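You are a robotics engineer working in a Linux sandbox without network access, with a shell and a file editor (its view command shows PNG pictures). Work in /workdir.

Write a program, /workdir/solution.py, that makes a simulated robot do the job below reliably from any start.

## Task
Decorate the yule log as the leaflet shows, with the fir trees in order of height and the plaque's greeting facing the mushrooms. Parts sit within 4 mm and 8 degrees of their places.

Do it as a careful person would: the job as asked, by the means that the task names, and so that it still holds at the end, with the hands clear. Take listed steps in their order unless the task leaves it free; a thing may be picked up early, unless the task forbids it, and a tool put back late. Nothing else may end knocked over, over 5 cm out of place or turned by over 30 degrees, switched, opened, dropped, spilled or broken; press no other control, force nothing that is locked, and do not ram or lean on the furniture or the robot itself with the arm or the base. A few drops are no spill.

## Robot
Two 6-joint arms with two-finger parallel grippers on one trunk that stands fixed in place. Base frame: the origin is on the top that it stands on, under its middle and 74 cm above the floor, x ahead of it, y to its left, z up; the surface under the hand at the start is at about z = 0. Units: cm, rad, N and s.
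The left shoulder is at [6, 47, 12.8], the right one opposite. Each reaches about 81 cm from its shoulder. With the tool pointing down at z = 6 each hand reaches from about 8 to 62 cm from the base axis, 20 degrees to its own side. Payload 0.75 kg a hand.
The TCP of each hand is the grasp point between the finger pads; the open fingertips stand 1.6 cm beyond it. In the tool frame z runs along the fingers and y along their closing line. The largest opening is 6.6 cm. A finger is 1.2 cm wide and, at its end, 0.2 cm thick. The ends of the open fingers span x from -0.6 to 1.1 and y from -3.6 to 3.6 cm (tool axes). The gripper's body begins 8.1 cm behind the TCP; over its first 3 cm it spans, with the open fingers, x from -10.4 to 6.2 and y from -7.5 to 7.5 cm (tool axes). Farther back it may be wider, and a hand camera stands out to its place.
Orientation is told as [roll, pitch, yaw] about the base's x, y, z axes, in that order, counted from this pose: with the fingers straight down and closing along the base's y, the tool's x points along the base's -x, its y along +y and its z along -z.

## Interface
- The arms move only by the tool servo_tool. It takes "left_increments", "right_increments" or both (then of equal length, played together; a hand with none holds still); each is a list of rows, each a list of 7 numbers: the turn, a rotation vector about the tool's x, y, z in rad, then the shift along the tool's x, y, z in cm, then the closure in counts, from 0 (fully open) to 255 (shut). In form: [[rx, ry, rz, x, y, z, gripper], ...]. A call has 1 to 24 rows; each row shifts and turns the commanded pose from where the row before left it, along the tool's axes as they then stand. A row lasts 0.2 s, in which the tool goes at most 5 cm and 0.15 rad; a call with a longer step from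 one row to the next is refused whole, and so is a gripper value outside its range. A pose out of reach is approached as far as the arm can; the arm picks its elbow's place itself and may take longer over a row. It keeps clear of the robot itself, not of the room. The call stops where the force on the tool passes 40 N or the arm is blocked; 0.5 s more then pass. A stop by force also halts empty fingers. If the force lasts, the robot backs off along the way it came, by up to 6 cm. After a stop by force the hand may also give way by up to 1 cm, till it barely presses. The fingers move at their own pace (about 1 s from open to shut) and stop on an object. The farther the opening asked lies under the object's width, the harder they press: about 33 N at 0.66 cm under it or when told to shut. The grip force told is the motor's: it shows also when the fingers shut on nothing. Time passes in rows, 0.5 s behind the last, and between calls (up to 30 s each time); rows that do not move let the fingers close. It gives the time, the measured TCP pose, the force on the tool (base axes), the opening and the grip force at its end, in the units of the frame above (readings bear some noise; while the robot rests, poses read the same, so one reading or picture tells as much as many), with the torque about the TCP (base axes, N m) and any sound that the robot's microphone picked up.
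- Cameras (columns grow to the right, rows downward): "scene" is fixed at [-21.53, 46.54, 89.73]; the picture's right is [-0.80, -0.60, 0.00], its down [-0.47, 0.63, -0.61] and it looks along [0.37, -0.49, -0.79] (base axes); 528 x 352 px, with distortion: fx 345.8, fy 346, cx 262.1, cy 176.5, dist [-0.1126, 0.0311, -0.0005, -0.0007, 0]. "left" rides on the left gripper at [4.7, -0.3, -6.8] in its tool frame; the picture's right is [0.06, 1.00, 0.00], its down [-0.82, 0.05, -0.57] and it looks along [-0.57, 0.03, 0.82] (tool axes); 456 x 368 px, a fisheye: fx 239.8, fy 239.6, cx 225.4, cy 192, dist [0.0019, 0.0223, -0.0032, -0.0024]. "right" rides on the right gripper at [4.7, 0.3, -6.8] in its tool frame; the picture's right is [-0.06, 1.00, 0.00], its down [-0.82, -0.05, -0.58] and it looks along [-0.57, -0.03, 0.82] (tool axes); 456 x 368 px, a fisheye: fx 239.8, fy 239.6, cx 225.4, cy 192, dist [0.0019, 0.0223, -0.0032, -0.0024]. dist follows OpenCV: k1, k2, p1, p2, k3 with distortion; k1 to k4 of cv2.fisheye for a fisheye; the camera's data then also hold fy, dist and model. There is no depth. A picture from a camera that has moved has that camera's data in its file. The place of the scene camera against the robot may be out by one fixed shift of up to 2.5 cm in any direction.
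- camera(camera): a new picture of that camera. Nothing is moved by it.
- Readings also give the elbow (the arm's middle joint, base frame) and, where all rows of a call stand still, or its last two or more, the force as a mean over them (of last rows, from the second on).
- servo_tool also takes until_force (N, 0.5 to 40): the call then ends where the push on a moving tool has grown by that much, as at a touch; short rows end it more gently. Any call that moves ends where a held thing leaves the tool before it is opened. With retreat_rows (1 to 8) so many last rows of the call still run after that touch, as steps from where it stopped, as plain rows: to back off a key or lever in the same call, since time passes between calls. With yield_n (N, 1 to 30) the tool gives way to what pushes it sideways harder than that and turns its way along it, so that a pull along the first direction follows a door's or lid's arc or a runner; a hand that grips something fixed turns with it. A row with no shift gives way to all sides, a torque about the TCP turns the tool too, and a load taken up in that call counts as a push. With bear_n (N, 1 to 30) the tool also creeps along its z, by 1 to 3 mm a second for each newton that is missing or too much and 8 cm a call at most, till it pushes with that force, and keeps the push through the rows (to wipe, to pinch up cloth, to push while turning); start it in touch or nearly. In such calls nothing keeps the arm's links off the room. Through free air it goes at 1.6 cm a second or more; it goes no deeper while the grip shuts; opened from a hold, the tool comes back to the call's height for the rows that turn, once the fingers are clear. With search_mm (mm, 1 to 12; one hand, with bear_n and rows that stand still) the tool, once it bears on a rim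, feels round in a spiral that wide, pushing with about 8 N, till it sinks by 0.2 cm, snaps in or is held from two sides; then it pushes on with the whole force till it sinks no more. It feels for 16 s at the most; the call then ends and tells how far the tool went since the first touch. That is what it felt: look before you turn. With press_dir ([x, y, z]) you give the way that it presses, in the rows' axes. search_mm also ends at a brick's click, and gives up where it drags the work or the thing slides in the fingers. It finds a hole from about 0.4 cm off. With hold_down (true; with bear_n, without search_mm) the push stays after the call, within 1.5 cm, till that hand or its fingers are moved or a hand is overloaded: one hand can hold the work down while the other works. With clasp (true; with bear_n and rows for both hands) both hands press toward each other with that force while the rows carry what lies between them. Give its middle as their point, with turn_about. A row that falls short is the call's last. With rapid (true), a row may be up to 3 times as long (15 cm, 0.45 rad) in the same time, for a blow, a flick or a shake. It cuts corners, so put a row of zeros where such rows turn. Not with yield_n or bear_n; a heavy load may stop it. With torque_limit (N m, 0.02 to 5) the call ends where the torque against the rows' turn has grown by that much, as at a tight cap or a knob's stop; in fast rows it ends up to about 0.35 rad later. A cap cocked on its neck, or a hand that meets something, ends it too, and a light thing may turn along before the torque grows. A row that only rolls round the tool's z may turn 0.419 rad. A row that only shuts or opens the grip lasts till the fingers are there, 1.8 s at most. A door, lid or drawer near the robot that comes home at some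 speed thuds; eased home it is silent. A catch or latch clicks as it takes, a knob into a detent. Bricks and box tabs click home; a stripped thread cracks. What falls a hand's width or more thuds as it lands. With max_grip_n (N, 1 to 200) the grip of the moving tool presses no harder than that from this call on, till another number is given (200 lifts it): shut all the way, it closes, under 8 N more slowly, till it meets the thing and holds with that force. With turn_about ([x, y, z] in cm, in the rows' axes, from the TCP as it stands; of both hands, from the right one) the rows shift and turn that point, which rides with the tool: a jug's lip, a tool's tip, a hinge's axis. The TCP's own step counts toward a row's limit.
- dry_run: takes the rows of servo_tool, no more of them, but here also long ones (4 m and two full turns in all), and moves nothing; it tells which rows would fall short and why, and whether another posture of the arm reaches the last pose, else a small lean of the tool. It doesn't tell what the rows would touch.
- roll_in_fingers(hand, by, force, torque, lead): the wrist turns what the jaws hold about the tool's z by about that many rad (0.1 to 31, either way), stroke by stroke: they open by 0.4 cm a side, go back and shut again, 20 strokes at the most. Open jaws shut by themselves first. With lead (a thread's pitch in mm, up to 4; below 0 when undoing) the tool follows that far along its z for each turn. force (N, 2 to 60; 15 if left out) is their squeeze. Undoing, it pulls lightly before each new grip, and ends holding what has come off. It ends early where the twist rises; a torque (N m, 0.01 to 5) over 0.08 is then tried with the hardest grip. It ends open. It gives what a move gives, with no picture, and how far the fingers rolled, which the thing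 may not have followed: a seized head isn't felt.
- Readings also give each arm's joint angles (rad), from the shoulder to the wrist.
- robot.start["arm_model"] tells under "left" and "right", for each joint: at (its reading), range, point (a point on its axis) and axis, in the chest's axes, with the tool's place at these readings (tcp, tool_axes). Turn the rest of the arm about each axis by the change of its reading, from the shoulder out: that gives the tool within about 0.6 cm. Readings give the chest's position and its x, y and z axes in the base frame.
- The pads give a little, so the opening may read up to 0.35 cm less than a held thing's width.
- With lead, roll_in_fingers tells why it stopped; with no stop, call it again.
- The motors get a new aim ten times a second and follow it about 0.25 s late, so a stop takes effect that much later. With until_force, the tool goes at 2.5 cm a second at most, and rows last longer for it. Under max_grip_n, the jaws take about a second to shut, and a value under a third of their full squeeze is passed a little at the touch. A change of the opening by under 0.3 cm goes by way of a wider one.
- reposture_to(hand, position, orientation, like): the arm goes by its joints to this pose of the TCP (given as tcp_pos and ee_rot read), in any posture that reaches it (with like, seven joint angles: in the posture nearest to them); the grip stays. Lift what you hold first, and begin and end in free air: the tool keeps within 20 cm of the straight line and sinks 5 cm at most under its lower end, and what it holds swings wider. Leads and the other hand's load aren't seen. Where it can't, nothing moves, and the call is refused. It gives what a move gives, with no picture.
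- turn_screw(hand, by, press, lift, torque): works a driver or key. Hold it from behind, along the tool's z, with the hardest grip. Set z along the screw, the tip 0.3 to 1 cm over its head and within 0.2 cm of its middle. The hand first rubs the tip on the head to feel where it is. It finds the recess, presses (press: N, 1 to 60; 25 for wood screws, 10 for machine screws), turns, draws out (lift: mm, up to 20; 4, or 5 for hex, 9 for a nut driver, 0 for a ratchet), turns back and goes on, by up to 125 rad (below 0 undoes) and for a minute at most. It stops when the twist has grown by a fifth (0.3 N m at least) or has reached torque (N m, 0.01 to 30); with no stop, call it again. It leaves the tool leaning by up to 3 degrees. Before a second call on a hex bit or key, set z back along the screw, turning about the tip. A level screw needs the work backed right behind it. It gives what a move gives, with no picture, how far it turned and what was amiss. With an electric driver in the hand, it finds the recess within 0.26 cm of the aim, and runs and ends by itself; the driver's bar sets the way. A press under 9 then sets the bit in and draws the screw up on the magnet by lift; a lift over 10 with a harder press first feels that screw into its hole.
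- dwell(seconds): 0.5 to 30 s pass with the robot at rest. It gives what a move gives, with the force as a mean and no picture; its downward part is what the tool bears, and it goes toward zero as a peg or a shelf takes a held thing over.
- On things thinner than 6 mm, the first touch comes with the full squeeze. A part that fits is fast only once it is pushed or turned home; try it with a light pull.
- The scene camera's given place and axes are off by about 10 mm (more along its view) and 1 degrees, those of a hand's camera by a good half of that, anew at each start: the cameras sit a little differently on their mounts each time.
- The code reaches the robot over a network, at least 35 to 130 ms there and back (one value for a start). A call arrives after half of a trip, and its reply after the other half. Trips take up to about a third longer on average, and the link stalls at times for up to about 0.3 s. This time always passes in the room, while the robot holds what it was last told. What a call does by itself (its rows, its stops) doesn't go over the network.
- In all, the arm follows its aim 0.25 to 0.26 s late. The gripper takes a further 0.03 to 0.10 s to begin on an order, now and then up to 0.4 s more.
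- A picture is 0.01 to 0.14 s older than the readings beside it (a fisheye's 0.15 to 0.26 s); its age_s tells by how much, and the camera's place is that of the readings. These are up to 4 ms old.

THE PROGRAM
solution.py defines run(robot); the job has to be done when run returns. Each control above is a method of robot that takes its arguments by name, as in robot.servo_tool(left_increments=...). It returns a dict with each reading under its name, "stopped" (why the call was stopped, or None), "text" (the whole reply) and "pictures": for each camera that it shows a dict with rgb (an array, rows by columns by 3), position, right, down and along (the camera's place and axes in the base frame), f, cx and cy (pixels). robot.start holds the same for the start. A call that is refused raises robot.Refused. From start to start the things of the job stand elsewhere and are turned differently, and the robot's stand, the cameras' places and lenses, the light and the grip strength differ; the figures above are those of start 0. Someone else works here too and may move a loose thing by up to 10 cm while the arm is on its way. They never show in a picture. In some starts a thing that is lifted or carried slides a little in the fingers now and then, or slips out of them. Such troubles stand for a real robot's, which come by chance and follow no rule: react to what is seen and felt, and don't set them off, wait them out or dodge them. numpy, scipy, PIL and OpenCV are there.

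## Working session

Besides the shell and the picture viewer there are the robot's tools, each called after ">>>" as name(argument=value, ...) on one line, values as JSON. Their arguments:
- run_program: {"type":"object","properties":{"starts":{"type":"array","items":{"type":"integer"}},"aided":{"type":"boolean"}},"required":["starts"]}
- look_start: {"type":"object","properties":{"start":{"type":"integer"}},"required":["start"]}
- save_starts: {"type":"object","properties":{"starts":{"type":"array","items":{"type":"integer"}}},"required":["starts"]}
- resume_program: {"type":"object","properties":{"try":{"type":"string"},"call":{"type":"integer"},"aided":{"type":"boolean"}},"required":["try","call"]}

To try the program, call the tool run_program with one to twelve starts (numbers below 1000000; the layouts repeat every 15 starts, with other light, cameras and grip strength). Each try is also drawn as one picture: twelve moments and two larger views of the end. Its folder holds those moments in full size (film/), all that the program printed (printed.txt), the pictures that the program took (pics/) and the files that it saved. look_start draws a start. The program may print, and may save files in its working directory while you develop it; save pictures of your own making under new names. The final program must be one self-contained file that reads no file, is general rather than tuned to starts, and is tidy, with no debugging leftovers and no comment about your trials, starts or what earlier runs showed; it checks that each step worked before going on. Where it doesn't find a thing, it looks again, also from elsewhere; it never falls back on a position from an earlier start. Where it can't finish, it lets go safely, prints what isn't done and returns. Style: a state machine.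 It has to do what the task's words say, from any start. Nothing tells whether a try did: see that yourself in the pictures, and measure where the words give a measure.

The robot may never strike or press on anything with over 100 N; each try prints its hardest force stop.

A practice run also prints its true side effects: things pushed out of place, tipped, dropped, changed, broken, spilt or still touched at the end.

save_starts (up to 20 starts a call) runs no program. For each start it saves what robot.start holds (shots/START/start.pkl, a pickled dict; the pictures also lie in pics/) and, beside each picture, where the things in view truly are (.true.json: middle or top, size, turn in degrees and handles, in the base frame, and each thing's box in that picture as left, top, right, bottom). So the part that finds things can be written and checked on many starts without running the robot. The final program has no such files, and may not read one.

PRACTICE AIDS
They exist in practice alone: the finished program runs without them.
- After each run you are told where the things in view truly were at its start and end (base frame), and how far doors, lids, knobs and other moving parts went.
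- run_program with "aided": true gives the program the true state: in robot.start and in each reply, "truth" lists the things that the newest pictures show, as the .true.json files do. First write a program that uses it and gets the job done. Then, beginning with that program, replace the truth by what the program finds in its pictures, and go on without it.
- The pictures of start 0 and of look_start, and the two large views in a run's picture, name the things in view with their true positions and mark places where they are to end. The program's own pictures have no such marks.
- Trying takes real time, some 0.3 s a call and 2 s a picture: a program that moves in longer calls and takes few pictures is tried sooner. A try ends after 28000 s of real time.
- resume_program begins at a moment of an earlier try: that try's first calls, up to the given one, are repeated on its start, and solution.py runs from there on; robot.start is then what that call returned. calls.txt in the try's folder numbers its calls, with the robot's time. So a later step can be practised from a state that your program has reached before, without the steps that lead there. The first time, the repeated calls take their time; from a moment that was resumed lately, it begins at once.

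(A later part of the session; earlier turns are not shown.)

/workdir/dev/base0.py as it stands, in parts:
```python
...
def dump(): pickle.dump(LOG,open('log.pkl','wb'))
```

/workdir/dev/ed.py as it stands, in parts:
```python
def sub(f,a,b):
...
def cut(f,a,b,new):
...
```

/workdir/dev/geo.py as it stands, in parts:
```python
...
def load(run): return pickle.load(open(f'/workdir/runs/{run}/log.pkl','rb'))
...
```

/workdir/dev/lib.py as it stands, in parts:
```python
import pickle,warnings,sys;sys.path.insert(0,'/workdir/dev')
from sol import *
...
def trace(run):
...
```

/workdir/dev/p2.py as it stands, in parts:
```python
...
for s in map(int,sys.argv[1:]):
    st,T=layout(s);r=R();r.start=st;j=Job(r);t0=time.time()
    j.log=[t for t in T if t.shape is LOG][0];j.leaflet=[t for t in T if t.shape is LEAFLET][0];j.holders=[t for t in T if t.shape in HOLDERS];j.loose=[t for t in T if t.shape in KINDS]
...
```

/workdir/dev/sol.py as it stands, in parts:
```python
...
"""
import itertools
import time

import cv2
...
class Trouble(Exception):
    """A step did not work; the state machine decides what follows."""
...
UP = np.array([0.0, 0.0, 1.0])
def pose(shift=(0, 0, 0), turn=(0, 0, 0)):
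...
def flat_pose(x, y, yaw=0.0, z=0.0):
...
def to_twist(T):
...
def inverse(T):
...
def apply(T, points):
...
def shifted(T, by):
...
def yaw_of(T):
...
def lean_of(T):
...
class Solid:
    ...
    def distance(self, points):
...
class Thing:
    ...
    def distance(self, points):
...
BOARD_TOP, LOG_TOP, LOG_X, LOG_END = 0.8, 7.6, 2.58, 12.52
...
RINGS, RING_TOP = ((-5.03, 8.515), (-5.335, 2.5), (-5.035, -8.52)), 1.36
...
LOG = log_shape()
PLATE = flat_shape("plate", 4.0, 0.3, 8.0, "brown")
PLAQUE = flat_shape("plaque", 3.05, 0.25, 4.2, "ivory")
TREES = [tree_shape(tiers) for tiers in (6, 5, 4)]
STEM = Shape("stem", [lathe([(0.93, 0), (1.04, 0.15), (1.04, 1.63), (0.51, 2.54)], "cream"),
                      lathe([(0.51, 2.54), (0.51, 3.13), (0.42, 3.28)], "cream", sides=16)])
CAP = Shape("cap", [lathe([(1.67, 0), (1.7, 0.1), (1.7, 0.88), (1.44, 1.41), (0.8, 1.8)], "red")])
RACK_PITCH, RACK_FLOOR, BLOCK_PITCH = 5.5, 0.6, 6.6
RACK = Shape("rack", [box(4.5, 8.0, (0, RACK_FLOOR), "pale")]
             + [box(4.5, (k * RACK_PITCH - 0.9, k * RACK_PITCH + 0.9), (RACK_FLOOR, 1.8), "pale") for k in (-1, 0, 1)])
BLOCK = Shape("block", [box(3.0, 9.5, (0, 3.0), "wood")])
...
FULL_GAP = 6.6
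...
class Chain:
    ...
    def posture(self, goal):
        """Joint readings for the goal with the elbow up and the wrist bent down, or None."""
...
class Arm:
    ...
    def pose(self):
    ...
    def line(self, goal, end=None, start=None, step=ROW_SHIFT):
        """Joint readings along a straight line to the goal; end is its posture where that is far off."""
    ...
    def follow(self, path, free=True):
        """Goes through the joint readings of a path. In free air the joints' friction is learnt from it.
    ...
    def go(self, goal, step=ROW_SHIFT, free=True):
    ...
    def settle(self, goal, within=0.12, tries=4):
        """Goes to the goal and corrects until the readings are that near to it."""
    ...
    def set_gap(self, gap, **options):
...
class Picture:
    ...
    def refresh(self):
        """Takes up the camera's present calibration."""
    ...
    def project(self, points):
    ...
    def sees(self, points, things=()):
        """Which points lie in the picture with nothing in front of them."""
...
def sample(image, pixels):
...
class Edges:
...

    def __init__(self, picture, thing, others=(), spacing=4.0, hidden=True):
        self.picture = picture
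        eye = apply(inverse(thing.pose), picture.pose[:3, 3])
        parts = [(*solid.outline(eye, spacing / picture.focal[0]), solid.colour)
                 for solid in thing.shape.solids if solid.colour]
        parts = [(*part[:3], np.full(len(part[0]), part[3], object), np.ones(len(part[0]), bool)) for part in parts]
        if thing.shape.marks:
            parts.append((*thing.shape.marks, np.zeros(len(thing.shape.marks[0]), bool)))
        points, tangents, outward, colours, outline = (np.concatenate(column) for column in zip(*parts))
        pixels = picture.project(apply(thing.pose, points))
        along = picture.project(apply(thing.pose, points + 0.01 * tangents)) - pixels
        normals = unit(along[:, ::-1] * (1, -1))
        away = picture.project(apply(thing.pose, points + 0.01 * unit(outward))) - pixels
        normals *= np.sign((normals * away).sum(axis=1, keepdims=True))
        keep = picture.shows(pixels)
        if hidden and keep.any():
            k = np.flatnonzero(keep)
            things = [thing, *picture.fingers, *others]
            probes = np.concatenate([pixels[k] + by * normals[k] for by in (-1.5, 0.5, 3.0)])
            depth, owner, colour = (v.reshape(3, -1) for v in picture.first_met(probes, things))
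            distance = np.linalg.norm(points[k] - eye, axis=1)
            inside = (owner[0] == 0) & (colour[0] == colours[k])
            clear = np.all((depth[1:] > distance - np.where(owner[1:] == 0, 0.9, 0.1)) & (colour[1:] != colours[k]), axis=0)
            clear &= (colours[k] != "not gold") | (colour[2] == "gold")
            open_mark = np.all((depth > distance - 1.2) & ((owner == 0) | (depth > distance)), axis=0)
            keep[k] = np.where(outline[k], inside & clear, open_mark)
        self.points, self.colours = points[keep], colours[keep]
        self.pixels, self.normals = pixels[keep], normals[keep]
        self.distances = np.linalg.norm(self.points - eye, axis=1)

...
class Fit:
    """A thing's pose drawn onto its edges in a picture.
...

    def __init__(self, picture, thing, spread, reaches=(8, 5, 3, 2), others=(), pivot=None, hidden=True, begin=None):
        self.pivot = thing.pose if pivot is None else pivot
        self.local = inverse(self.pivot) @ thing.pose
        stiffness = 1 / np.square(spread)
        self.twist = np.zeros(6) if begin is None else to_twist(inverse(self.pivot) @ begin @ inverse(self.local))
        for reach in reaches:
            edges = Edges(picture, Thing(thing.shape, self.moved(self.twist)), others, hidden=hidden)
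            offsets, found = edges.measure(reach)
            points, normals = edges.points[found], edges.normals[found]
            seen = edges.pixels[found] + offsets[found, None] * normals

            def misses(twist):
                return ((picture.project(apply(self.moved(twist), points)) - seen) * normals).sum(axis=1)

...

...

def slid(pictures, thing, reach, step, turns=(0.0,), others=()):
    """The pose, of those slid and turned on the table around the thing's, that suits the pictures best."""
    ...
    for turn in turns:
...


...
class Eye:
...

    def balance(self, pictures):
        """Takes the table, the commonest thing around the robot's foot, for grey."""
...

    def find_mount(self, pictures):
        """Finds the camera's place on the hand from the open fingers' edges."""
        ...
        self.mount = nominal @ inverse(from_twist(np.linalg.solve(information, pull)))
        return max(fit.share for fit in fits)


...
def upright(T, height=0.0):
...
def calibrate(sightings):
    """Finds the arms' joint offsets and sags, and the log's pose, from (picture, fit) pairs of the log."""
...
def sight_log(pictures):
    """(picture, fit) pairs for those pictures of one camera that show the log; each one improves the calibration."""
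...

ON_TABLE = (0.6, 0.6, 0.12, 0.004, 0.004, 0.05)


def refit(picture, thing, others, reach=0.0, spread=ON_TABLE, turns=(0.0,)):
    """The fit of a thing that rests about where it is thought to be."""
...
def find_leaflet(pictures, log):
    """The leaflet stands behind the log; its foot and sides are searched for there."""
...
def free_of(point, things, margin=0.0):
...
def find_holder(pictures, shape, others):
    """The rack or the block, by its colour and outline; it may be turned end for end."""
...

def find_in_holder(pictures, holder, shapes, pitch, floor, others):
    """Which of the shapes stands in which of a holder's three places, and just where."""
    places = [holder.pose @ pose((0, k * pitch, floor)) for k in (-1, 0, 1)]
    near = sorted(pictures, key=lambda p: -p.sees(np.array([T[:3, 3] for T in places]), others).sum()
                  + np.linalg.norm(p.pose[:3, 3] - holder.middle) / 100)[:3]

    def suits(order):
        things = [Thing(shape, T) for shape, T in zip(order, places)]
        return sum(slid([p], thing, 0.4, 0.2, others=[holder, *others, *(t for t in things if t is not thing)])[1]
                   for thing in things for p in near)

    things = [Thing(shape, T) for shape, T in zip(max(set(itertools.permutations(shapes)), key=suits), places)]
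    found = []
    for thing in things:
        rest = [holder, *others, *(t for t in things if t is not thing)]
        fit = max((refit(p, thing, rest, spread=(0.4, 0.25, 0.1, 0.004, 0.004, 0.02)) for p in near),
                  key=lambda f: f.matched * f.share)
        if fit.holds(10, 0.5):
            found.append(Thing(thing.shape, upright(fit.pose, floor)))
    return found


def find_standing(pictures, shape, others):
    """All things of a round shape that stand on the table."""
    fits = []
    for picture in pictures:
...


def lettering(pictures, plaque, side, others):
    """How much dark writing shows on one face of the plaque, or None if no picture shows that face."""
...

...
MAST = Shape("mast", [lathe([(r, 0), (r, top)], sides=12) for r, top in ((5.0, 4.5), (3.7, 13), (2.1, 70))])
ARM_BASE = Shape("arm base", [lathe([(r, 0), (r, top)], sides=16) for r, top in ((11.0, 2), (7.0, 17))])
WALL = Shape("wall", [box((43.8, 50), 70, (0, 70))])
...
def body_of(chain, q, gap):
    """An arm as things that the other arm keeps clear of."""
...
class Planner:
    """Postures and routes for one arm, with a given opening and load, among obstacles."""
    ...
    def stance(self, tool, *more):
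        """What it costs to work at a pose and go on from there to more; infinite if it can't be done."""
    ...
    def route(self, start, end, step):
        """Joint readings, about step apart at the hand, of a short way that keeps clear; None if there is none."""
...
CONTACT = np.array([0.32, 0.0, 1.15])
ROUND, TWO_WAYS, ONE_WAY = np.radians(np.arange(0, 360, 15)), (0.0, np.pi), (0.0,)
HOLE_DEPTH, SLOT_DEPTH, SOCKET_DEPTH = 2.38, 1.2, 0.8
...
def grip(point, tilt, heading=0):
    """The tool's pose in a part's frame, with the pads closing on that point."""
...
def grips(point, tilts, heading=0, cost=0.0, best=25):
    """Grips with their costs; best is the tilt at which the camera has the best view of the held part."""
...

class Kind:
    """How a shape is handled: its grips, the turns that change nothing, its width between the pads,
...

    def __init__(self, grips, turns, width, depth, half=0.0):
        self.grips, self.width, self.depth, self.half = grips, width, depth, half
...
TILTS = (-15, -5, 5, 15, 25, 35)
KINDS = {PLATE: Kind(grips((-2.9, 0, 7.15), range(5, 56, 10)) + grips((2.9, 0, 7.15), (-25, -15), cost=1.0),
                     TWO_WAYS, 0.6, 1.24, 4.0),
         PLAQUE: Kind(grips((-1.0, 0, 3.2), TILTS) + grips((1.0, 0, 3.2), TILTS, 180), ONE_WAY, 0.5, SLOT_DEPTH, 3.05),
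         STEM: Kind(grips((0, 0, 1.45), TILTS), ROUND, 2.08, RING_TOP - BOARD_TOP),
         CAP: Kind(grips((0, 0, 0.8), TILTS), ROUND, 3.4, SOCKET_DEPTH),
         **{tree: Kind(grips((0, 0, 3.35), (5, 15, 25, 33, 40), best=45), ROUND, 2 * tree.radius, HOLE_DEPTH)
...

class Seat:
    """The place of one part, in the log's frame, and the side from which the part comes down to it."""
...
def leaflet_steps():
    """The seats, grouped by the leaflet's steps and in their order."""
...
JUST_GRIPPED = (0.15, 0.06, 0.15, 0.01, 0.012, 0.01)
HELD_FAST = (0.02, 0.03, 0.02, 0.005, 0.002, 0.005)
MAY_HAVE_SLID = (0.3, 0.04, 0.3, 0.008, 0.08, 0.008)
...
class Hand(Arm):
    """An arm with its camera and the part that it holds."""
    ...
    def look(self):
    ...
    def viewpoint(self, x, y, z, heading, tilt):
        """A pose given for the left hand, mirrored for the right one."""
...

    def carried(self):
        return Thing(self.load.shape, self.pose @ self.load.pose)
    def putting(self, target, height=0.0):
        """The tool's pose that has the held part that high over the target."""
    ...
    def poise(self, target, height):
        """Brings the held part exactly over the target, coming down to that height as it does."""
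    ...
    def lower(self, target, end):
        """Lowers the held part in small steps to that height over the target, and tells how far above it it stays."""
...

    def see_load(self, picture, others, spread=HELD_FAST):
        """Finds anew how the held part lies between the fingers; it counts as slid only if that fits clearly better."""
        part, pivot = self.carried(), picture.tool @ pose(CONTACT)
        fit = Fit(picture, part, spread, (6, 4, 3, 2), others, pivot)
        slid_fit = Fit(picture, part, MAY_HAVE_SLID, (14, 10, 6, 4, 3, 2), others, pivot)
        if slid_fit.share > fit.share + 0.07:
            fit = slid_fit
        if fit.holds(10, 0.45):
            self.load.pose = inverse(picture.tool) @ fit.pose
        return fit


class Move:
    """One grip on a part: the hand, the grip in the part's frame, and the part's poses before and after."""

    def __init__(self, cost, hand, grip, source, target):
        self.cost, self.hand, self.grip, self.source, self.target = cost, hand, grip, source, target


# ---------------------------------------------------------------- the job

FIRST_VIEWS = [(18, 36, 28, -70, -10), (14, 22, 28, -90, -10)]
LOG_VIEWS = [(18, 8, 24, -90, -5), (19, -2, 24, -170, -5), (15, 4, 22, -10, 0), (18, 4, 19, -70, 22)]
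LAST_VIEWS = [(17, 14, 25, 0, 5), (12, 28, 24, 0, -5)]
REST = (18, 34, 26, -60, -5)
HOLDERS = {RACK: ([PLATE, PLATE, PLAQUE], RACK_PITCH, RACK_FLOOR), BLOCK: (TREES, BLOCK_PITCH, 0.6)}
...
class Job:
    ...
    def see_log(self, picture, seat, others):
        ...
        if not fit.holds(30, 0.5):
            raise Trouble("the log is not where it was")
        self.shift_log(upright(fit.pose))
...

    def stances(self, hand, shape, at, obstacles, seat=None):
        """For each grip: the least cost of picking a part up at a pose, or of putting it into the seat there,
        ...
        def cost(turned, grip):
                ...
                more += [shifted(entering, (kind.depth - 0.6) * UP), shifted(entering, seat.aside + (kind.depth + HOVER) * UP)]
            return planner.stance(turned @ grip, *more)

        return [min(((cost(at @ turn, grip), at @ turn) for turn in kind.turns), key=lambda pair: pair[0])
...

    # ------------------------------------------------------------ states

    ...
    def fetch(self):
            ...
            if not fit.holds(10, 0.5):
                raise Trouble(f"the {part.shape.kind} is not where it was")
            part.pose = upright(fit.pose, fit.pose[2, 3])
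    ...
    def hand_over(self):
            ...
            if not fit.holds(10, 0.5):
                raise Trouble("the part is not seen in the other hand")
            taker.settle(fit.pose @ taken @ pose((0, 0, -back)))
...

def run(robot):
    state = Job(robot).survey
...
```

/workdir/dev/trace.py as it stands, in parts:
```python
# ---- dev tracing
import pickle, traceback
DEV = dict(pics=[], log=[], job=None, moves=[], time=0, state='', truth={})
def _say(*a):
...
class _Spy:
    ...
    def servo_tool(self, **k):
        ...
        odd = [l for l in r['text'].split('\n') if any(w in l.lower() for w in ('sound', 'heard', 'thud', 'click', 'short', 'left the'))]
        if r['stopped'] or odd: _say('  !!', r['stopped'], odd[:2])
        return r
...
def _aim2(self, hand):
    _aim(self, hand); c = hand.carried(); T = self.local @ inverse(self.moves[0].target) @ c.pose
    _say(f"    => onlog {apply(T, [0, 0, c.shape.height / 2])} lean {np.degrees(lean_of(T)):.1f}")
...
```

View /workdir/view/a.png

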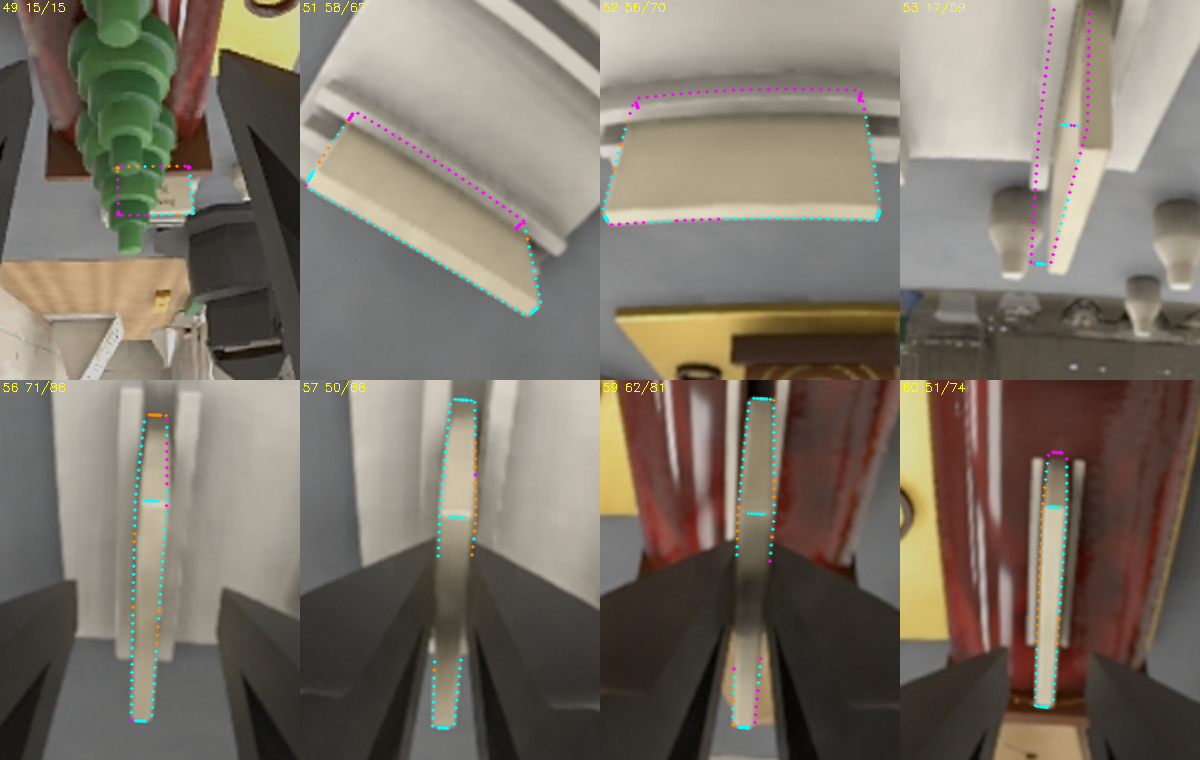

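```bash
cd /workdir && python - <<'E'
import sys;sys.path.insert(0,'dev')
from ed import *
f='src/40_planning.py'
cut(f,'class Kind:','    def __init__(self, grips, turns','''def round_grips(above, tilts, best=25):
    """Grips on a round part that keep the fingertips above that height."""
    return [option for tilt, angle in zip(tilts, np.radians(tilts))
            for option in grips((0, 0, above + 0.47 * np.cos(angle) + 0.5 * abs(np.sin(angle))), [tilt], best=best)]


class Kind:
    """How a shape is handled: its grips, the turns that change nothing, its width between the pads,
    how deep it goes into its seat and, if it is flat, half its length."""

''')
cut(f,'         PLAQUE: Kind','class Seat:','''         PLAQUE: Kind(grips((-0.6, 0, 2.6), TILTS) + grips((0.6, 0, 2.6), TILTS, 180), ONE_WAY, 0.5, SLOT_DEPTH, 3.05),
         STEM: Kind(round_grips(0.8, TILTS), ROUND, 2.08, RING_TOP - BOARD_TOP),
         CAP: Kind(round_grips(0.15, TILTS), ROUND, 3.4, SOCKET_DEPTH),
         **{tree: Kind(round_grips(2.62, (5, 15, 25, 33, 40), best=45), ROUND, 2 * tree.radius, HOLE_DEPTH)
            for tree in TREES}}


''')
s=open('src/50_job.py').read()
hands=s[:s.index('class Move:')]
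plan=s[s.index('    def stances(self'):s.index('    # ------------------------------------------------------------ states')]
open('src/45_hands.py','w').write(hands.rstrip()+'\n')
open('src/50_bench.py','w').write('''

# ---------------------------------------------------------------- the bench

REST = (18, 34, 26, -60, -5)
HOVER, LOOK_HEIGHT = 1.6, 4.5
DRAWN_BACK = pose((0, 0, -LOOK_HEIGHT))
HOLDERS = {RACK: ([PLATE, PLATE, PLAQUE], RACK_PITCH, RACK_FLOOR), BLOCK: (TREES, BLOCK_PITCH, 0.6)}


class Move:
    """One grip on a part: the hand, the grip in the part's frame, and the part's poses before and after."""

    def __init__(self, cost, hand, grip, source, target):
        self.cost, self.hand, self.grip, self.source, self.target = cost, hand, grip, source, target


class Bench:
    """What is known to stand where, and how the hands get about among it."""

    def __init__(self, robot):
        self.hands = [Hand(robot, "left"), Hand(robot, "right")]
        self.fixtures = [Thing(MAST), Thing(WALL),
                         *(Thing(ARM_BASE, flat_pose(*hand.chain.points[0, :2])) for hand in self.hands)]
        self.steps = leaflet_steps()
        self.seats = [seat for step in self.steps for seat in step]
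        self.log, self.leaflet = None, None
        self.holders, self.loose = [], []
        self.shunned = []

    def things(self, *without):
        placed = [seat.part for seat in self.seats if seat.part]
        return [thing for thing in (*self.fixtures, self.log, self.leaflet, *self.holders, *self.loose, *placed)
                if thing is not None and thing not in without]

    def other(self, hand):
        return self.hands[hand is self.hands[0]]

    def lacking(self, shape):
        """How many parts of a shape are still needed and not known to be anywhere."""
        return (sum(seat.shape is shape and not seat.part for seat in self.seats)
                - sum(part.shape is shape for part in self.loose))

    # ------------------------------------------------------------ keeping track

    def shift_log(self, to):
        change = to @ inverse(self.log.pose)
        for thing in (self.log, *(seat.part for seat in self.seats if seat.part)):
            thing.pose = change @ thing.pose

    def see_log(self, picture, point, others=()):
        """The log's pose as this picture shows it around a point on it, or None; that is what counts for this hand."""
        others = [*self.things(self.log), *others]
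        near = self.log.pose
        for reach in (0, 1.5, 11):
            if reach:
                near = slid([picture], self.log, reach, 0.25 + reach / 25, np.radians(np.arange(-3, 4) * (1 + reach / 2)), others)[0]
            fit = Fit(picture, Thing(LOG, near), (0.4, 0.4, 0.25, 0.006, 0.006, 0.02), (10, 6, 4, 3, 2, 2),
                      others, pivot=near @ pose(point))
            if fit.holds(30, 0.6):
                self.shift_log(upright(fit.pose))
                return fit.pose
        return None

    def take_stock(self, pictures, shapes):
        """Brings the holders, and the parts of these shapes that stand in them or on the table, up to date."""
        for shape, (contents, pitch, floor) in HOLDERS.items():
            if set(contents) & set(shapes):
                old = [holder for holder in self.holders if holder.shape is shape]
                held = [part for part in self.loose if part.shape in contents and any(
                    holder.distance(part.pose[:3, 3]) < 0.5 for holder in old)]
                holder = find_holder(pictures, shape, self.things(*old, *held))
                if holder:
                    self.loose = [part for part in self.loose if part not in held]
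                    self.holders = [holder, *(other for other in self.holders if other not in old)]
                    wanted = [kind for kind in set(contents) for _ in range(self.lacking(kind))]
                    self.loose += find_in_holder(pictures, holder, wanted, pitch, floor, self.things(holder))
        for shape in {STEM, CAP} & set(shapes):
            old = [part for part in self.loose if part.shape is shape]
            found = find_standing(pictures, shape, self.things(*old))
            self.loose = found + [part for part in self.loose if part not in old or (
                all(np.linalg.norm(part.middle - new.middle) > 2 * shape.radius for new in found)
                and sum(picture.sees(part.middle[None], self.things(part))[0] for picture in pictures) < 2)]

    # ------------------------------------------------------------ moving about

    def travel(self, hand, goal):
        other = self.other(hand)
        obstacles = self.things() + body_of(other.chain, other.q, other.gap) + ([other.carried()] if other.load else [])
        end = hand.chain.posture(goal)
        path = None if end is None else Planner(hand.chain, obstacles, hand.gap, hand.load).route(
            hand.q, end, 2.5 if hand.load else 3.5)
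        if path is None:
            raise Trouble(f"the {hand.name} arm finds no clear way")
        hand.follow(path)

    def rest(self, hand):
        if np.linalg.norm(hand.pose[:3, 3] - hand.viewpoint(*REST)[:3, 3]) > 3:
            self.travel(hand, hand.viewpoint(*REST))

    def look_at(self, point, headings, tilt, distance):
        """Pictures of a point, one along about each heading (degrees) for which an empty hand finds a place."""
        pictures = []
        for heading in headings:
            options = []
            for hand in (hand for hand in self.hands if not hand.load):
                planner = Planner(hand.chain, self.things(), FULL_GAP)
                for turn, lean, back in itertools.product((0, -25, 25), (0, -15, -30), (0, 4)):
                    view = grip(point, tilt + lean, heading + turn) @ pose((0, 0, -distance - back))
                    cost = planner.stance(view, shifted(view, -UP), shifted(view, 2 * UP))
                    options.append((cost + abs(turn) / 60 - lean / 30 + back / 10 - hand.side * point[1] / 8, hand, view))
            for cost, hand, view in sorted(options, key=lambda option: option[0])[:3]:
                if cost < np.inf:
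                    with contextlib.suppress(Trouble):
                        self.rest(self.other(hand))
                        self.travel(hand, view)
                        hand.set_gap(FULL_GAP)
                        pictures.append(hand.look())
                        break
        return pictures

    # ------------------------------------------------------------ planning

'''+plan.rstrip().replace('''            return planner.stance(turned @ grip, *more)
''','''            tried = sum(who is hand and np.abs(inverse(tool) @ turned @ grip - np.eye(4)).max(axis=0) @ (1, 1, 1, 0.1) < 0.5
                        for who, tool in self.shunned)
            return planner.stance(turned @ grip, *more) + 3 * tried
''')+'\n')
E
git -C /workdir status >/dev/null 2>&1; rm src/50_job.py; cat > src/60_job.py <<'E'


# ---------------------------------------------------------------- the job

WIDE_VIEWS = [(18, 36, 28, -70, -10), (14, 22, 28, -90, -10), (17, 14, 25, 0, 5), (12, 28, 24, 0, -5)]
LOG_VIEWS = [(18, 8, 24, -90, -5), (19, -2, 24, -170, -5), (15, 4, 22, -10, 0), (18, 4, 19, -70, 22)]
SURVEY_SHIFTS = [(0, 0, 0, 0, 0), (2, 2, 1, 20, 0), (-1, 4, 2, 10, 5)]
SEARCH_PLACES = [(x, y, 2.0) for x in (6, 20, 33) for y in (-36, -20, 0, 20, 36)]
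NUDGES = [(0, 0, 0), (0, 0, 0), (0.1, 0, 0), (-0.1, 0, 0), (0, 0.08, 0), (0, -0.08, 0), (0.2, 0, 0), (-0.2, 0, 0)]
MOST_TROUBLES, MOST_INSPECTIONS = 7, 3


class Job(Bench):
    """The state machine. Each state is a method that returns the next one; trouble leads to recover."""

    def __init__(self, robot):
        super().__init__(robot)
        self.pictures, self.sightings = [], []
        self.surveys, self.inspections, self.troubles = 0, 0, 0
        self.seat, self.part, self.moves, self.origin = None, None, [], None
        self.nudges, self.last_seen = [], np.array(SEARCH_PLACES[0])
        self.read_plaque = None

    def survey(self):
        """Looks over the bench from high up, calibrates cameras and arms on the log, and finds all things."""
        wide, close = (np.add(views, SURVEY_SHIFTS[self.surveys]) for views in (WIDE_VIEWS, LOG_VIEWS))
        self.surveys += 1
        for hand in self.hands:
            hand.sweep(wide[0])
        for hand in self.hands:
            pictures = [hand.sweep(view) for view in (*wide[:2], *close, *wide[2:])]
            self.pictures += pictures
            if not any(picture.eye is hand.eye for picture, _ in self.sightings):
                hand.eye.calibrate(pictures)
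            self.sightings += sight_log(pictures[2:-2])
        if all(sum(picture.eye is hand.eye for picture, _ in self.sightings) >= 3 for hand in self.hands):
            self.log = Thing(LOG, calibrate(self.sightings))
            for picture in self.pictures:
                picture.refresh()
            self.leaflet = find_leaflet(self.pictures, self.log)
            self.take_stock(self.pictures, KINDS)
        if self.surveys < len(SURVEY_SHIFTS) and (not self.leaflet or any(self.lacking(shape) > 0 for shape in KINDS)):
            return self.survey
        return self.choose if self.leaflet else self.finish

    def choose(self):
        """Picks the next seat of the leaflet's current step, a part for it and the grips."""
        seats = next((seats for step in self.steps if (seats := [seat for seat in step if not seat.part])), None)
        if seats is None:
            return self.inspect
        self.seat, self.part, self.moves = seats[0], None, []
        if self.lacking(self.seat.shape) > 0:
            return self.search
        parts = [part for part in self.loose if part.shape is self.seat.shape]
        if self.seat.shape is PLAQUE and self.read_plaque is not parts[0]:
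            return self.read
        self.seat, self.part, self.moves = self.plan(parts, seats)
        if not self.moves:
            self.loose.remove(self.part)
            self.last_seen = self.part.middle
            raise Trouble(f"no grip brings the {self.seat.name} to its place")
        return self.fetch

    def search(self):
        """Looks for a missing part: first where it was last seen, then ever farther from there."""
        shape = self.seat.shape
        places = sorted(SEARCH_PLACES, key=lambda place: np.linalg.norm(place - self.last_seen))
        for place in (self.last_seen, *places):
            pictures = self.look_at(np.r_[place[:2], 2.0], np.add((0, 120, 240), 40 * self.troubles), 10, 16)
            if pictures:
                self.take_stock(pictures, [shape])
            if self.lacking(shape) <= 0:
                return self.choose
        self.troubles += 3
        raise Trouble(f"a {shape.kind} is nowhere to be seen")

    def read(self):
        """Finds out which face of the plaque bears the greeting."""
        plaque = next(part for part in self.loose if part.shape is PLAQUE)
        headings = np.degrees(yaw_of(plaque.pose)) + np.array([90, -90]) + 25 * (self.troubles % 3 - 1) * bool(self.troubles)
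        side = greeting_side(self.look_at(plaque.middle, headings, 35, 8), plaque, self.things(plaque))
        if side is None:
            self.loose.remove(plaque)
            self.last_seen = plaque.middle
            raise Trouble("the plaque's greeting cannot be made out")
        plaque.pose = plaque.pose @ flat_pose(0, 0, np.pi * (side > 0))
        self.read_plaque = plaque
        return self.choose

    def fetch(self):
        """Comes over the part, corrects by two pictures, grips it and lifts it clear."""
        move, part = self.moves[0], self.part
        hand, kind = move.hand, KINDS[part.shape]
        part.pose, self.last_seen = move.source, part.middle
        self.rest(self.other(hand))
        self.travel(hand, shifted(part.pose @ move.grip, LOOK_HEIGHT * UP))
        hand.set_gap(kind.open_gap)
        self.loose.remove(part)
        for reach, height in ((1.25, 1.5), (0.0, 0.0)):
            fit = refit(hand.look(), part, self.things(), reach, (0.4, 0.4, 0.2, 0.004, 0.004, 0.02))
            if not fit.holds(10, 0.55):
                raise Trouble(f"the {part.shape.kind} is not where it was")
            part.pose = upright(fit.pose, fit.pose[2, 3])
            hand.settle(shifted(part.pose @ move.grip, height * UP))
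        hand.grasp(part, self.things())
        self.origin = hand, part.pose
        hand.go(shifted(hand.pose, (kind.depth + 1.2) * UP), step=0.7)
        return self.hand_over if len(self.moves) > 1 else self.carry

    def hand_over(self):
        """Passes the part to the other hand, in the air."""
        giver, taker = (move.hand for move in self.moves)
        kind, taken = KINDS[self.part.shape], self.moves[1].grip
        self.travel(giver, giver.putting(self.moves[0].target))
        giver.see_load(giver.look(), self.things())
        part = giver.carried()
        others = self.things() + body_of(giver.chain, giver.q, giver.gap)
        taker.set_gap(kind.open_gap)
        self.travel(taker, part.pose @ taken @ DRAWN_BACK)
        for back in (1.5, 0.0):
            fit = Fit(taker.look(), part, (0.25, 0.4, 0.25, 0.015, 0.012, 0.015), (14, 10, 6, 4, 3, 2), others)
            if not fit.holds(10, 0.5):
                raise Trouble("the part is not seen in the other hand")
            part.pose = fit.pose
            taker.settle(part.pose @ taken @ pose((0, 0, -back)))
        taker.grasp(part, others)
        giver.let_go(kind.open_gap)
        giver.go(giver.pose @ DRAWN_BACK, step=1.5)
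        self.moves.pop(0)
        self.rest(giver)
        return self.carry

    def carry(self):
        """Brings the part to just above its seat."""
        move, seat = self.moves[0], self.seat
        hand, kind = move.hand, KINDS[seat.shape]
        seat.local = seat.local @ flat_pose(0, 0, yaw_of(move.target) - yaw_of(self.log.pose @ seat.local))
        entering = kind.entering(move.grip)
        for _ in range(3):
            aim = self.log.pose @ seat.local
            self.travel(hand, hand.putting(self.log.pose @ shifted(seat.local, seat.aside) @ entering, kind.depth + HOVER))
            self.aim_at_seat(hand)
            if np.linalg.norm(move.target[:2, 3] - aim[:2, 3]) < 1.5:
                break
        hand.go(hand.putting(move.target @ entering, kind.depth + 1.0), step=0.6)
        self.nudges = list(NUDGES)
        return self.insert

    def aim_at_seat(self, hand):
        picture = hand.look()
        hand.see_load(picture, self.things())
        log = self.see_log(picture, self.seat.local[:3, 3], [hand.carried()])
        if log is None:
            raise Trouble("the log is not where it was")
        self.moves[0].target = log @ self.seat.local

    def insert(self):
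        """Lowers the part into its seat; where it is held up, lifts it, looks and tries again."""
        move, seat = self.moves[0], self.seat
        hand, kind = move.hand, KINDS[seat.shape]
        entering = kind.entering(move.grip)
        hand.go(hand.putting(move.target @ entering, kind.depth + 0.6), step=0.4)
        self.aim_at_seat(hand)
        target = shifted(move.target, hand.pose[:3, :3] @ self.nudges.pop(0) * (1, 1, 0) - 0.05 * seat.aside)
        hand.poise(target @ entering, kind.depth + 0.25)
        sunk = kind.depth - 0.6
        if not kind.half or hand.lower(target @ entering, sunk) < 0.33:
            if kind.half:
                for inward, lean in ((-0.1, 1.0), (-0.17, 0.4), (-0.2, 0.0)):
                    hand.go(hand.putting(target @ kind.entering(move.grip, inward, lean), sunk), step=0.2, free=False)
                target = target @ kind.entering(move.grip, -0.05, 0.0)
            if hand.lower(target, -0.3) < 0.58:
                return self.release
        if not self.nudges:
            raise Trouble(f"the {seat.name} does not go in")
        return self.insert

    def release(self):
        move, seat = self.moves[0], self.seat
        move.hand.let_go(KINDS[seat.shape].loose_gap)
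        self.part.pose, seat.part = self.log.pose @ seat.local, self.part
        move.hand.go(shifted(move.hand.pose, LOOK_HEIGHT * UP), step=1.0)
        return self.verify

    def verify(self):
        """Sees that the part sits in its place; in doubt it looks from elsewhere."""
        if not self.sits(self.seat, [self.moves[0].hand.look()]):
            self.recheck(self.seat)
        self.troubles, self.shunned = 0, []
        return self.choose

    def sits(self, seat, pictures):
        """Whether the picture that shows a placed part best has it in its place."""
        fits = []
        for picture in pictures:
            if (log := self.see_log(picture, seat.local[:3, 3])) is not None:
                part, others = Thing(seat.shape, log @ seat.local), self.things(seat.part)
                fit = fit_either(picture, part, others, part.pose, IN_PLACE, OUT_OF_PLACE)
                if fit.holds(10, 0.55):
                    fits.append((fit.matched, inverse(part.pose) @ fit.pose))
        if not fits:
            return False
        off, middle = max(fits, key=lambda pair: pair[0])[1], (0, 0, seat.shape.height / 2)
        return np.linalg.norm(apply(off, middle) - middle) < 0.33 and lean_of(off) < np.radians(6)

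    def recheck(self, seat):
        if not self.sits(seat, self.look_at(seat.part.middle, (0, 70, -70), 25, 9)):
            self.last_seen, seat.part = seat.part.middle, None
            raise Trouble(f"the {seat.name} does not sit in its place")

    def inspect(self):
        """Looks the finished log over."""
        self.inspections += 1
        if self.inspections > MOST_INSPECTIONS:
            return self.finish
        pictures = [picture for y in (7, -7) for picture in
                    self.look_at(apply(self.log.pose, (-1, y, 5)), [np.degrees(yaw_of(self.log.pose)) - 6 * y], 20, 15)]
        covered = [seat for seat in self.seats if seat.shape is STEM]
        for seat in self.seats:
            if seat not in covered and not self.sits(seat, pictures):
                self.recheck(seat)
        return self.finish

    def recover(self):
        """After trouble: frees the hands and draws them back, so that the step can begin anew."""
        self.troubles += 1
        if self.troubles > MOST_TROUBLES:
            return self.finish
        if self.moves:
            move = self.moves[0]
            self.shunned.append((move.hand, (move.target if move.hand.load else move.source) @ move.grip))
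            self.moves = []
        self.free_hands()
        return self.choose if self.log else self.survey

    def free_hands(self):
        for hand in self.hands:
            if hand.load and not hand.holds():
                self.last_seen, hand.load = hand.carried().middle, None
        for hand in sorted(self.hands, key=lambda hand: bool(hand.load)):
            if hand.load:
                self.set_down(hand)
            hand.let_go(min(hand.gap + 1.0, FULL_GAP))
            if self.other(hand).load and self.other(hand).carried().distance(hand.pose[:3, 3]) < LOOK_HEIGHT:
                hand.go(hand.pose @ DRAWN_BACK, step=1.5)
            elif hand.pose[2, 3] < 14:
                hand.go(shifted(hand.pose, 3 * UP), step=1.0)
            self.rest(hand)

    def set_down(self, hand):
        """Puts the held part back where it was taken from, or else on a free spot of the table."""
        part = hand.carried()
        depth = KINDS[part.shape].depth
        planner = Planner(hand.chain, self.things(), hand.gap + 1)
        spots = [flat_pose(x, y, yaw_of(part.pose)) for x in range(2, 34, 4) for y in range(-40, 41, 4)]
        spots = sorted((T for T in spots if free_of(T[:3, 3], self.things(), part.shape.radius + 2)),
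                       key=lambda T: np.linalg.norm(T[:3, 3] - part.middle))
        for spot in ([self.origin[1]] if self.origin[0] is hand else []) + spots:
            if planner.stance(hand.putting(spot), hand.putting(spot, LOOK_HEIGHT)) < np.inf:
                if part.middle[2] < 14:
                    hand.go(shifted(hand.pose, (depth + 1) * UP), step=0.7)
                self.travel(hand, hand.putting(spot, depth + HOVER))
                hand.poise(spot, depth + 0.3)
                hand.lower(spot, -0.2)
                self.last_seen = spot[:3, 3]
                return

    def finish(self):
        """Leaves the hands empty and clear, and says what is not done."""
        for _ in range(2):
            with contextlib.suppress(Trouble):
                self.free_hands()
                break
        undone = [seat.name for seat in self.seats if not seat.part]
        print("Not done: " + ", ".join(undone) if undone else "The yule log is decorated.")
        return None


def run(robot):
    job = Job(robot)
    state = job.survey
    while state:
        try:
            state = state()
        except (Trouble, robot.Refused) as trouble:
            print(f"{state.__name__}: {trouble}")
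            state = None if state == job.finish else job.recover
E
cd dev && python - <<'E'
from ed import *
sub('src/10_geometry.py','import itertools\nimport time\n','import contextlib\nimport itertools\n')
f='src/45_hands.py'
cut(f,'    def see_load(self',None,'''    def see_load(self, picture, others, spread=HELD_FAST):
        """Finds anew how the held part lies between the fingers."""
        fit = fit_either(picture, self.carried(), others, picture.tool @ pose(CONTACT), spread, MAY_HAVE_SLID)
        if not self.holds():
            raise Trouble(f"the {self.load.shape.kind} has left the fingers")
        if fit.holds(10, 0.45):
            self.load.pose = inverse(picture.tool) @ fit.pose

    def holds(self):
        return self.gap > 0.45 * KINDS[self.load.shape].width

    def grasp(self, part, others):
        held = inverse(self.pose) @ part.pose
        self.set_gap(0)
        if abs(self.gap - KINDS[part.shape].width + 0.13) > 0.3:
            raise Trouble(f"the {part.shape.kind} is not between the fingers")
        self.load = Thing(part.shape, shifted(held, (0, -apply(held, (0, 0, part.shape.height / 2))[1], 0)))
        self.see_load(self.look(), others, JUST_GRIPPED)

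    def let_go(self, gap):
        """Stops pressing, then opens the fingers."""
        self.follow([self.q], free=False)
        self.load = None
        self.set_gap(gap)
''')
sub(f,'''    def carried(self):''','''    def sweep(self, view):
        """Goes straight to a viewpoint high above everything, and looks."""
        goal = self.viewpoint(*view)
        if self.pose[0, 3] > 24:
            self.go(shifted(self.pose, (-7, 0, 4)))
        path = self.line(goal, self.chain.posture(goal))
        if path:
            self.follow(path)
        return self.look()

    def carried(self):''')
f='src/30_vision.py'
sub(f,'''def slid(pictures''','''def fit_either(picture, thing, others, pivot, narrow, wide):
    """A fit within the narrow spread, unless one within the wide spread is clearly better."""
    near = Fit(picture, thing, narrow, (6, 4, 3, 2), others, pivot)
    far = Fit(picture, thing, wide, (14, 10, 6, 4, 3, 2), others, pivot)
    return far if far.share > near.share + 0.07 else near


def slid(pictures''')
sub(f,'''    def balance(self, pictures):''','''    def calibrate(self, pictures):
        self.balance(pictures)
        self.find_mount(pictures)
        for picture in pictures:
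            picture.refresh()

    def balance(self, pictures):''')
sub(f,'''        return max(fit.share for fit in fits)
''','')
sub(f,', hidden=True, begin=None):',', hidden=True):')
sub(f,'self.twist = np.zeros(6) if begin is None else to_twist(inverse(self.pivot) @ begin @ inverse(self.local))','self.twist = np.zeros(6)')
f='src/35_finding.py'
sub(f,'ON_TABLE = (0.6, 0.6, 0.12, 0.004, 0.004, 0.05)\n','ON_TABLE = (0.6, 0.6, 0.12, 0.004, 0.004, 0.05)\nIN_PLACE, OUT_OF_PLACE = (0.1, 0.1, 0.08, 0.015, 0.015, 0.015), (0.4, 0.4, 0.5, 0.12, 0.12, 0.08)\n')
cut(f,'def find_in_holder','def find_standing','''def find_in_holder(pictures, holder, shapes, pitch, floor, others):
    """Which of the shapes stands in which of a holder's three places, and just where."""
    places = [holder.pose @ pose((0, k * pitch, floor)) for k in (-1, 0, 1)]
    near = sorted(pictures, key=lambda p: -p.sees(np.array([T[:3, 3] for T in places]), others).sum()
                  + np.linalg.norm(p.pose[:3, 3] - holder.middle) / 100)[:3]

    def arranged(order):
        return [Thing(shape, T) for shape, T in zip(order, places) if shape]

    def suits(things):
        return sum(slid([p], thing, 0.4, 0.2, others=[holder, *others, *(t for t in things if t is not thing)])[1]
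                   for thing in things for p in near)

    things = max(map(arranged, set(itertools.permutations([*shapes, None, None, None][:3]))), key=suits)
    found = []
    for thing in things:
        rest = [holder, *others, *(t for t in things if t is not thing)]
        fit = max((refit(p, thing, rest, spread=(0.4, 0.25, 0.1, 0.004, 0.004, 0.02)) for p in near),
                  key=lambda f: f.matched * f.share)
        if fit.holds(10, 0.5):
            found.append(Thing(thing.shape, upright(fit.pose, floor)))
    return found


''')
cut(f,'def lettering',None,'''def lettering(picture, plaque, side, others):
    """How much dark writing shows on one face of the plaque, and that face's area in the picture."""
    fit = refit(picture, plaque, others, 1.25)
    plaque = Thing(PLAQUE, fit.pose)
    face = apply(plaque.pose, [(x, side * 0.26, z) for x in np.linspace(-2.2, 2.2, 40) for z in np.linspace(1.7, 3.5, 16)])
    if not (fit.holds() and picture.sees(face[::13], [plaque, *others]).all()):
        return 0.0, 0.0
    pixels = picture.project(face)
    light = sample(picture.rgb[..., 1], pixels[None])[0].reshape(40, 16)
    return cv2.contourArea(cv2.convexHull(pixels.astype(np.float32))), float(np.std(light / np.median(light, axis=0)))


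def greeting_side(pictures, plaque, others):
    """Towards which of its own y directions the plaque's greeting faces (-1 or 1), or None if that doesn't show."""
    writing = {}
    for side in (-1, 1):
        area, contrast = max((lettering(picture, plaque, side, others) for picture in pictures
                              if side * apply(inverse(plaque.pose), picture.pose[:3, 3])[1] > 1), default=(0, 0))
        if area > 300:
            writing[side] = contrast
    if len(writing) == 1:
        writing[-next(iter(writing))] = 0.065
    if not writing or max(writing.values()) < 1.3 * min(writing.values()):
        return None
    return max(writing, key=writing.get)
''')
sub(f,'"""How much dark writing shows on one face of the plaque, and that face\'s area in the picture."""','"""The area of one face of the plaque in the picture, and how much dark writing shows on it."""')
f='dev/trace.py'
sub(f,'import pickle, traceback','import pickle, traceback, time')
sub(f,"if r['stopped'] or odd: _say('  !!', r['stopped'], odd[:2])","if r['stopped'] or odd: _say('  !!', [l[:330] for l in odd[:1]] or r['stopped'])")
sub(f,"T = self.local @","T = self.seat.local @")
cut(f,'def run(robot):',None,'''_lett = lettering
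def lettering(*a):
    r = _lett(*a); _say('    lettering', a[2], r); return r
def run(robot):
    job = DEV['job'] = Job(_Spy(robot)); state = job.survey; t0 = time.process_time()
    try:
        while state:
            DEV['state'] = state.__name__; _say('==', state.__name__, job.seat.name if job.seat else '', f'cpu {time.process_time()-t0:.0f} t', DEV['time'])
            try: state = state()
            except (Trouble, robot.Refused) as e:
                _say('## TROUBLE', state.__name__, job.seat.name if job.seat else '', e); print(state.__name__, job.seat.name if job.seat else '', str(e)[-45:])
                state = None if state == job.finish else job.recover
    except Exception:
        _say(traceback.format_exc()); print(traceback.format_exc()[-200:])
    open('trace.txt', 'w').write('\\n'.join(DEV['log']) + '\\n')
    pickle.dump(dict(start=robot.start, pics=DEV['pics'], moves=DEV['moves'], cal={h.name: (h.eye.mount, h.eye.gain, h.chain.calibration) for h in job.hands}), open('log.pkl', 'wb'))
''')
sub('dev/lib.py','import pickle,warnings,sys;','import pickle,warnings,sys,time;')
E
cd .. && ./build.sh dev/trace.py && cd dev && python -m pyflakes sol.py 2>&1 | head; sed -i 's/j=Job(r);/j=Job(r);/' p2.py; (python p2.py 0 1 2 3 4 5 6 > /tmp/o1 2>&1 &); python p2.py 7 8 9 10 11 12 13 14 | cut -c1-150; sleep 5; cut -c1-150 /tmp/o1
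```

```text
python3.13: No module named pyflakes
== start 7 16
  right end plate left c0.8 t55 h177->240 | right c5.2 t35 h60->0 [19. -5.] [12, 20, 8, 11, 17] 
62.4
== start 8 16
  right end plate left c0.9 t-25 h358->60 | right c5.1 t35 h60->0 [19.  5.] [6, 20, 11, 10, 18] 
56.8
== start 9 16
  right end plate left c0.6 t55 h21->240 | right c5.2 t35 h60->0 [19. -5.] [11, 24, 8, 11, 17] 
59.8
== start 10 16
  right end plate left c0.6 t55 h180->240 | right c5.2 t35 h60->0 [19. -5.] [12, 21, 8, 11, 17] 
53.9
== start 11 16
  right end plate left c0.6 t55 h198->240 | right c5.2 t35 h60->0 [19. -5.] [12, 23, 8, 11, 17] 
45.9
== start 12 16
  right end plate left c1.0 t-25 h159->60 | right c5.1 t35 h60->0 [19.  5.] [8, 26, 11, 10, 19] 
  left cap right c3.8 t-15 h66->135  [12, 22] 
50.3
== start 13 16
  right end plate left c0.6 t55 h9->240 | right c5.2 t35 h60->0 [19. -5.] [12, 26, 8, 11, 16] 
47.3
== start 14 16
  right end plate left c0.6 t55 h32->240 | right c5.2 t35 h60->0 [19. -5.] [12, 26, 8, 11, 17] 
40.9
== start 0 16
  right end plate left c0.6 t55 h215->240 | right c5.2 t35 h60->0 [19. -5.] [11, 23, 8, 11, 16] 
56.9
== start 1 16
  right end plate left c0.6 t55 h14->240 | right c5.2 t35 h60->0 [19. -5.] [11, 25, 8, 11, 16] 
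54.6
== start 2 16
  right end plate left c0.6 t55 h6->240 | right c5.2 t35 h60->0 [19. -5.] [12, 25, 8, 11, 16] 
55.9
== start 3 16
  right end plate left c0.6 t55 h21->240 | right c5.2 t35 h60->0 [19. -5.] [11, 25, 8, 11, 12] 
51.0
== start 4 16
  right end plate left c0.6 t55 h8->240 | right c5.2 t35 h60->0 [19. -5.] [12, 26, 8, 11, 16] 
51.1
== start 5 16
  right end plate left c0.6 t55 h191->240 | right c5.2 t35 h60->0 [19. -5.] [12, 22, 8, 11, 16] 
50.6
== start 6 16
  right end plate left c0.6 t55 h31->240 | right c5.2 t35 h60->0 [19. -5.] [11, 25, 8, 11, 12] 
  NO PLAN plaque [34.8 28.2]
42.5
```

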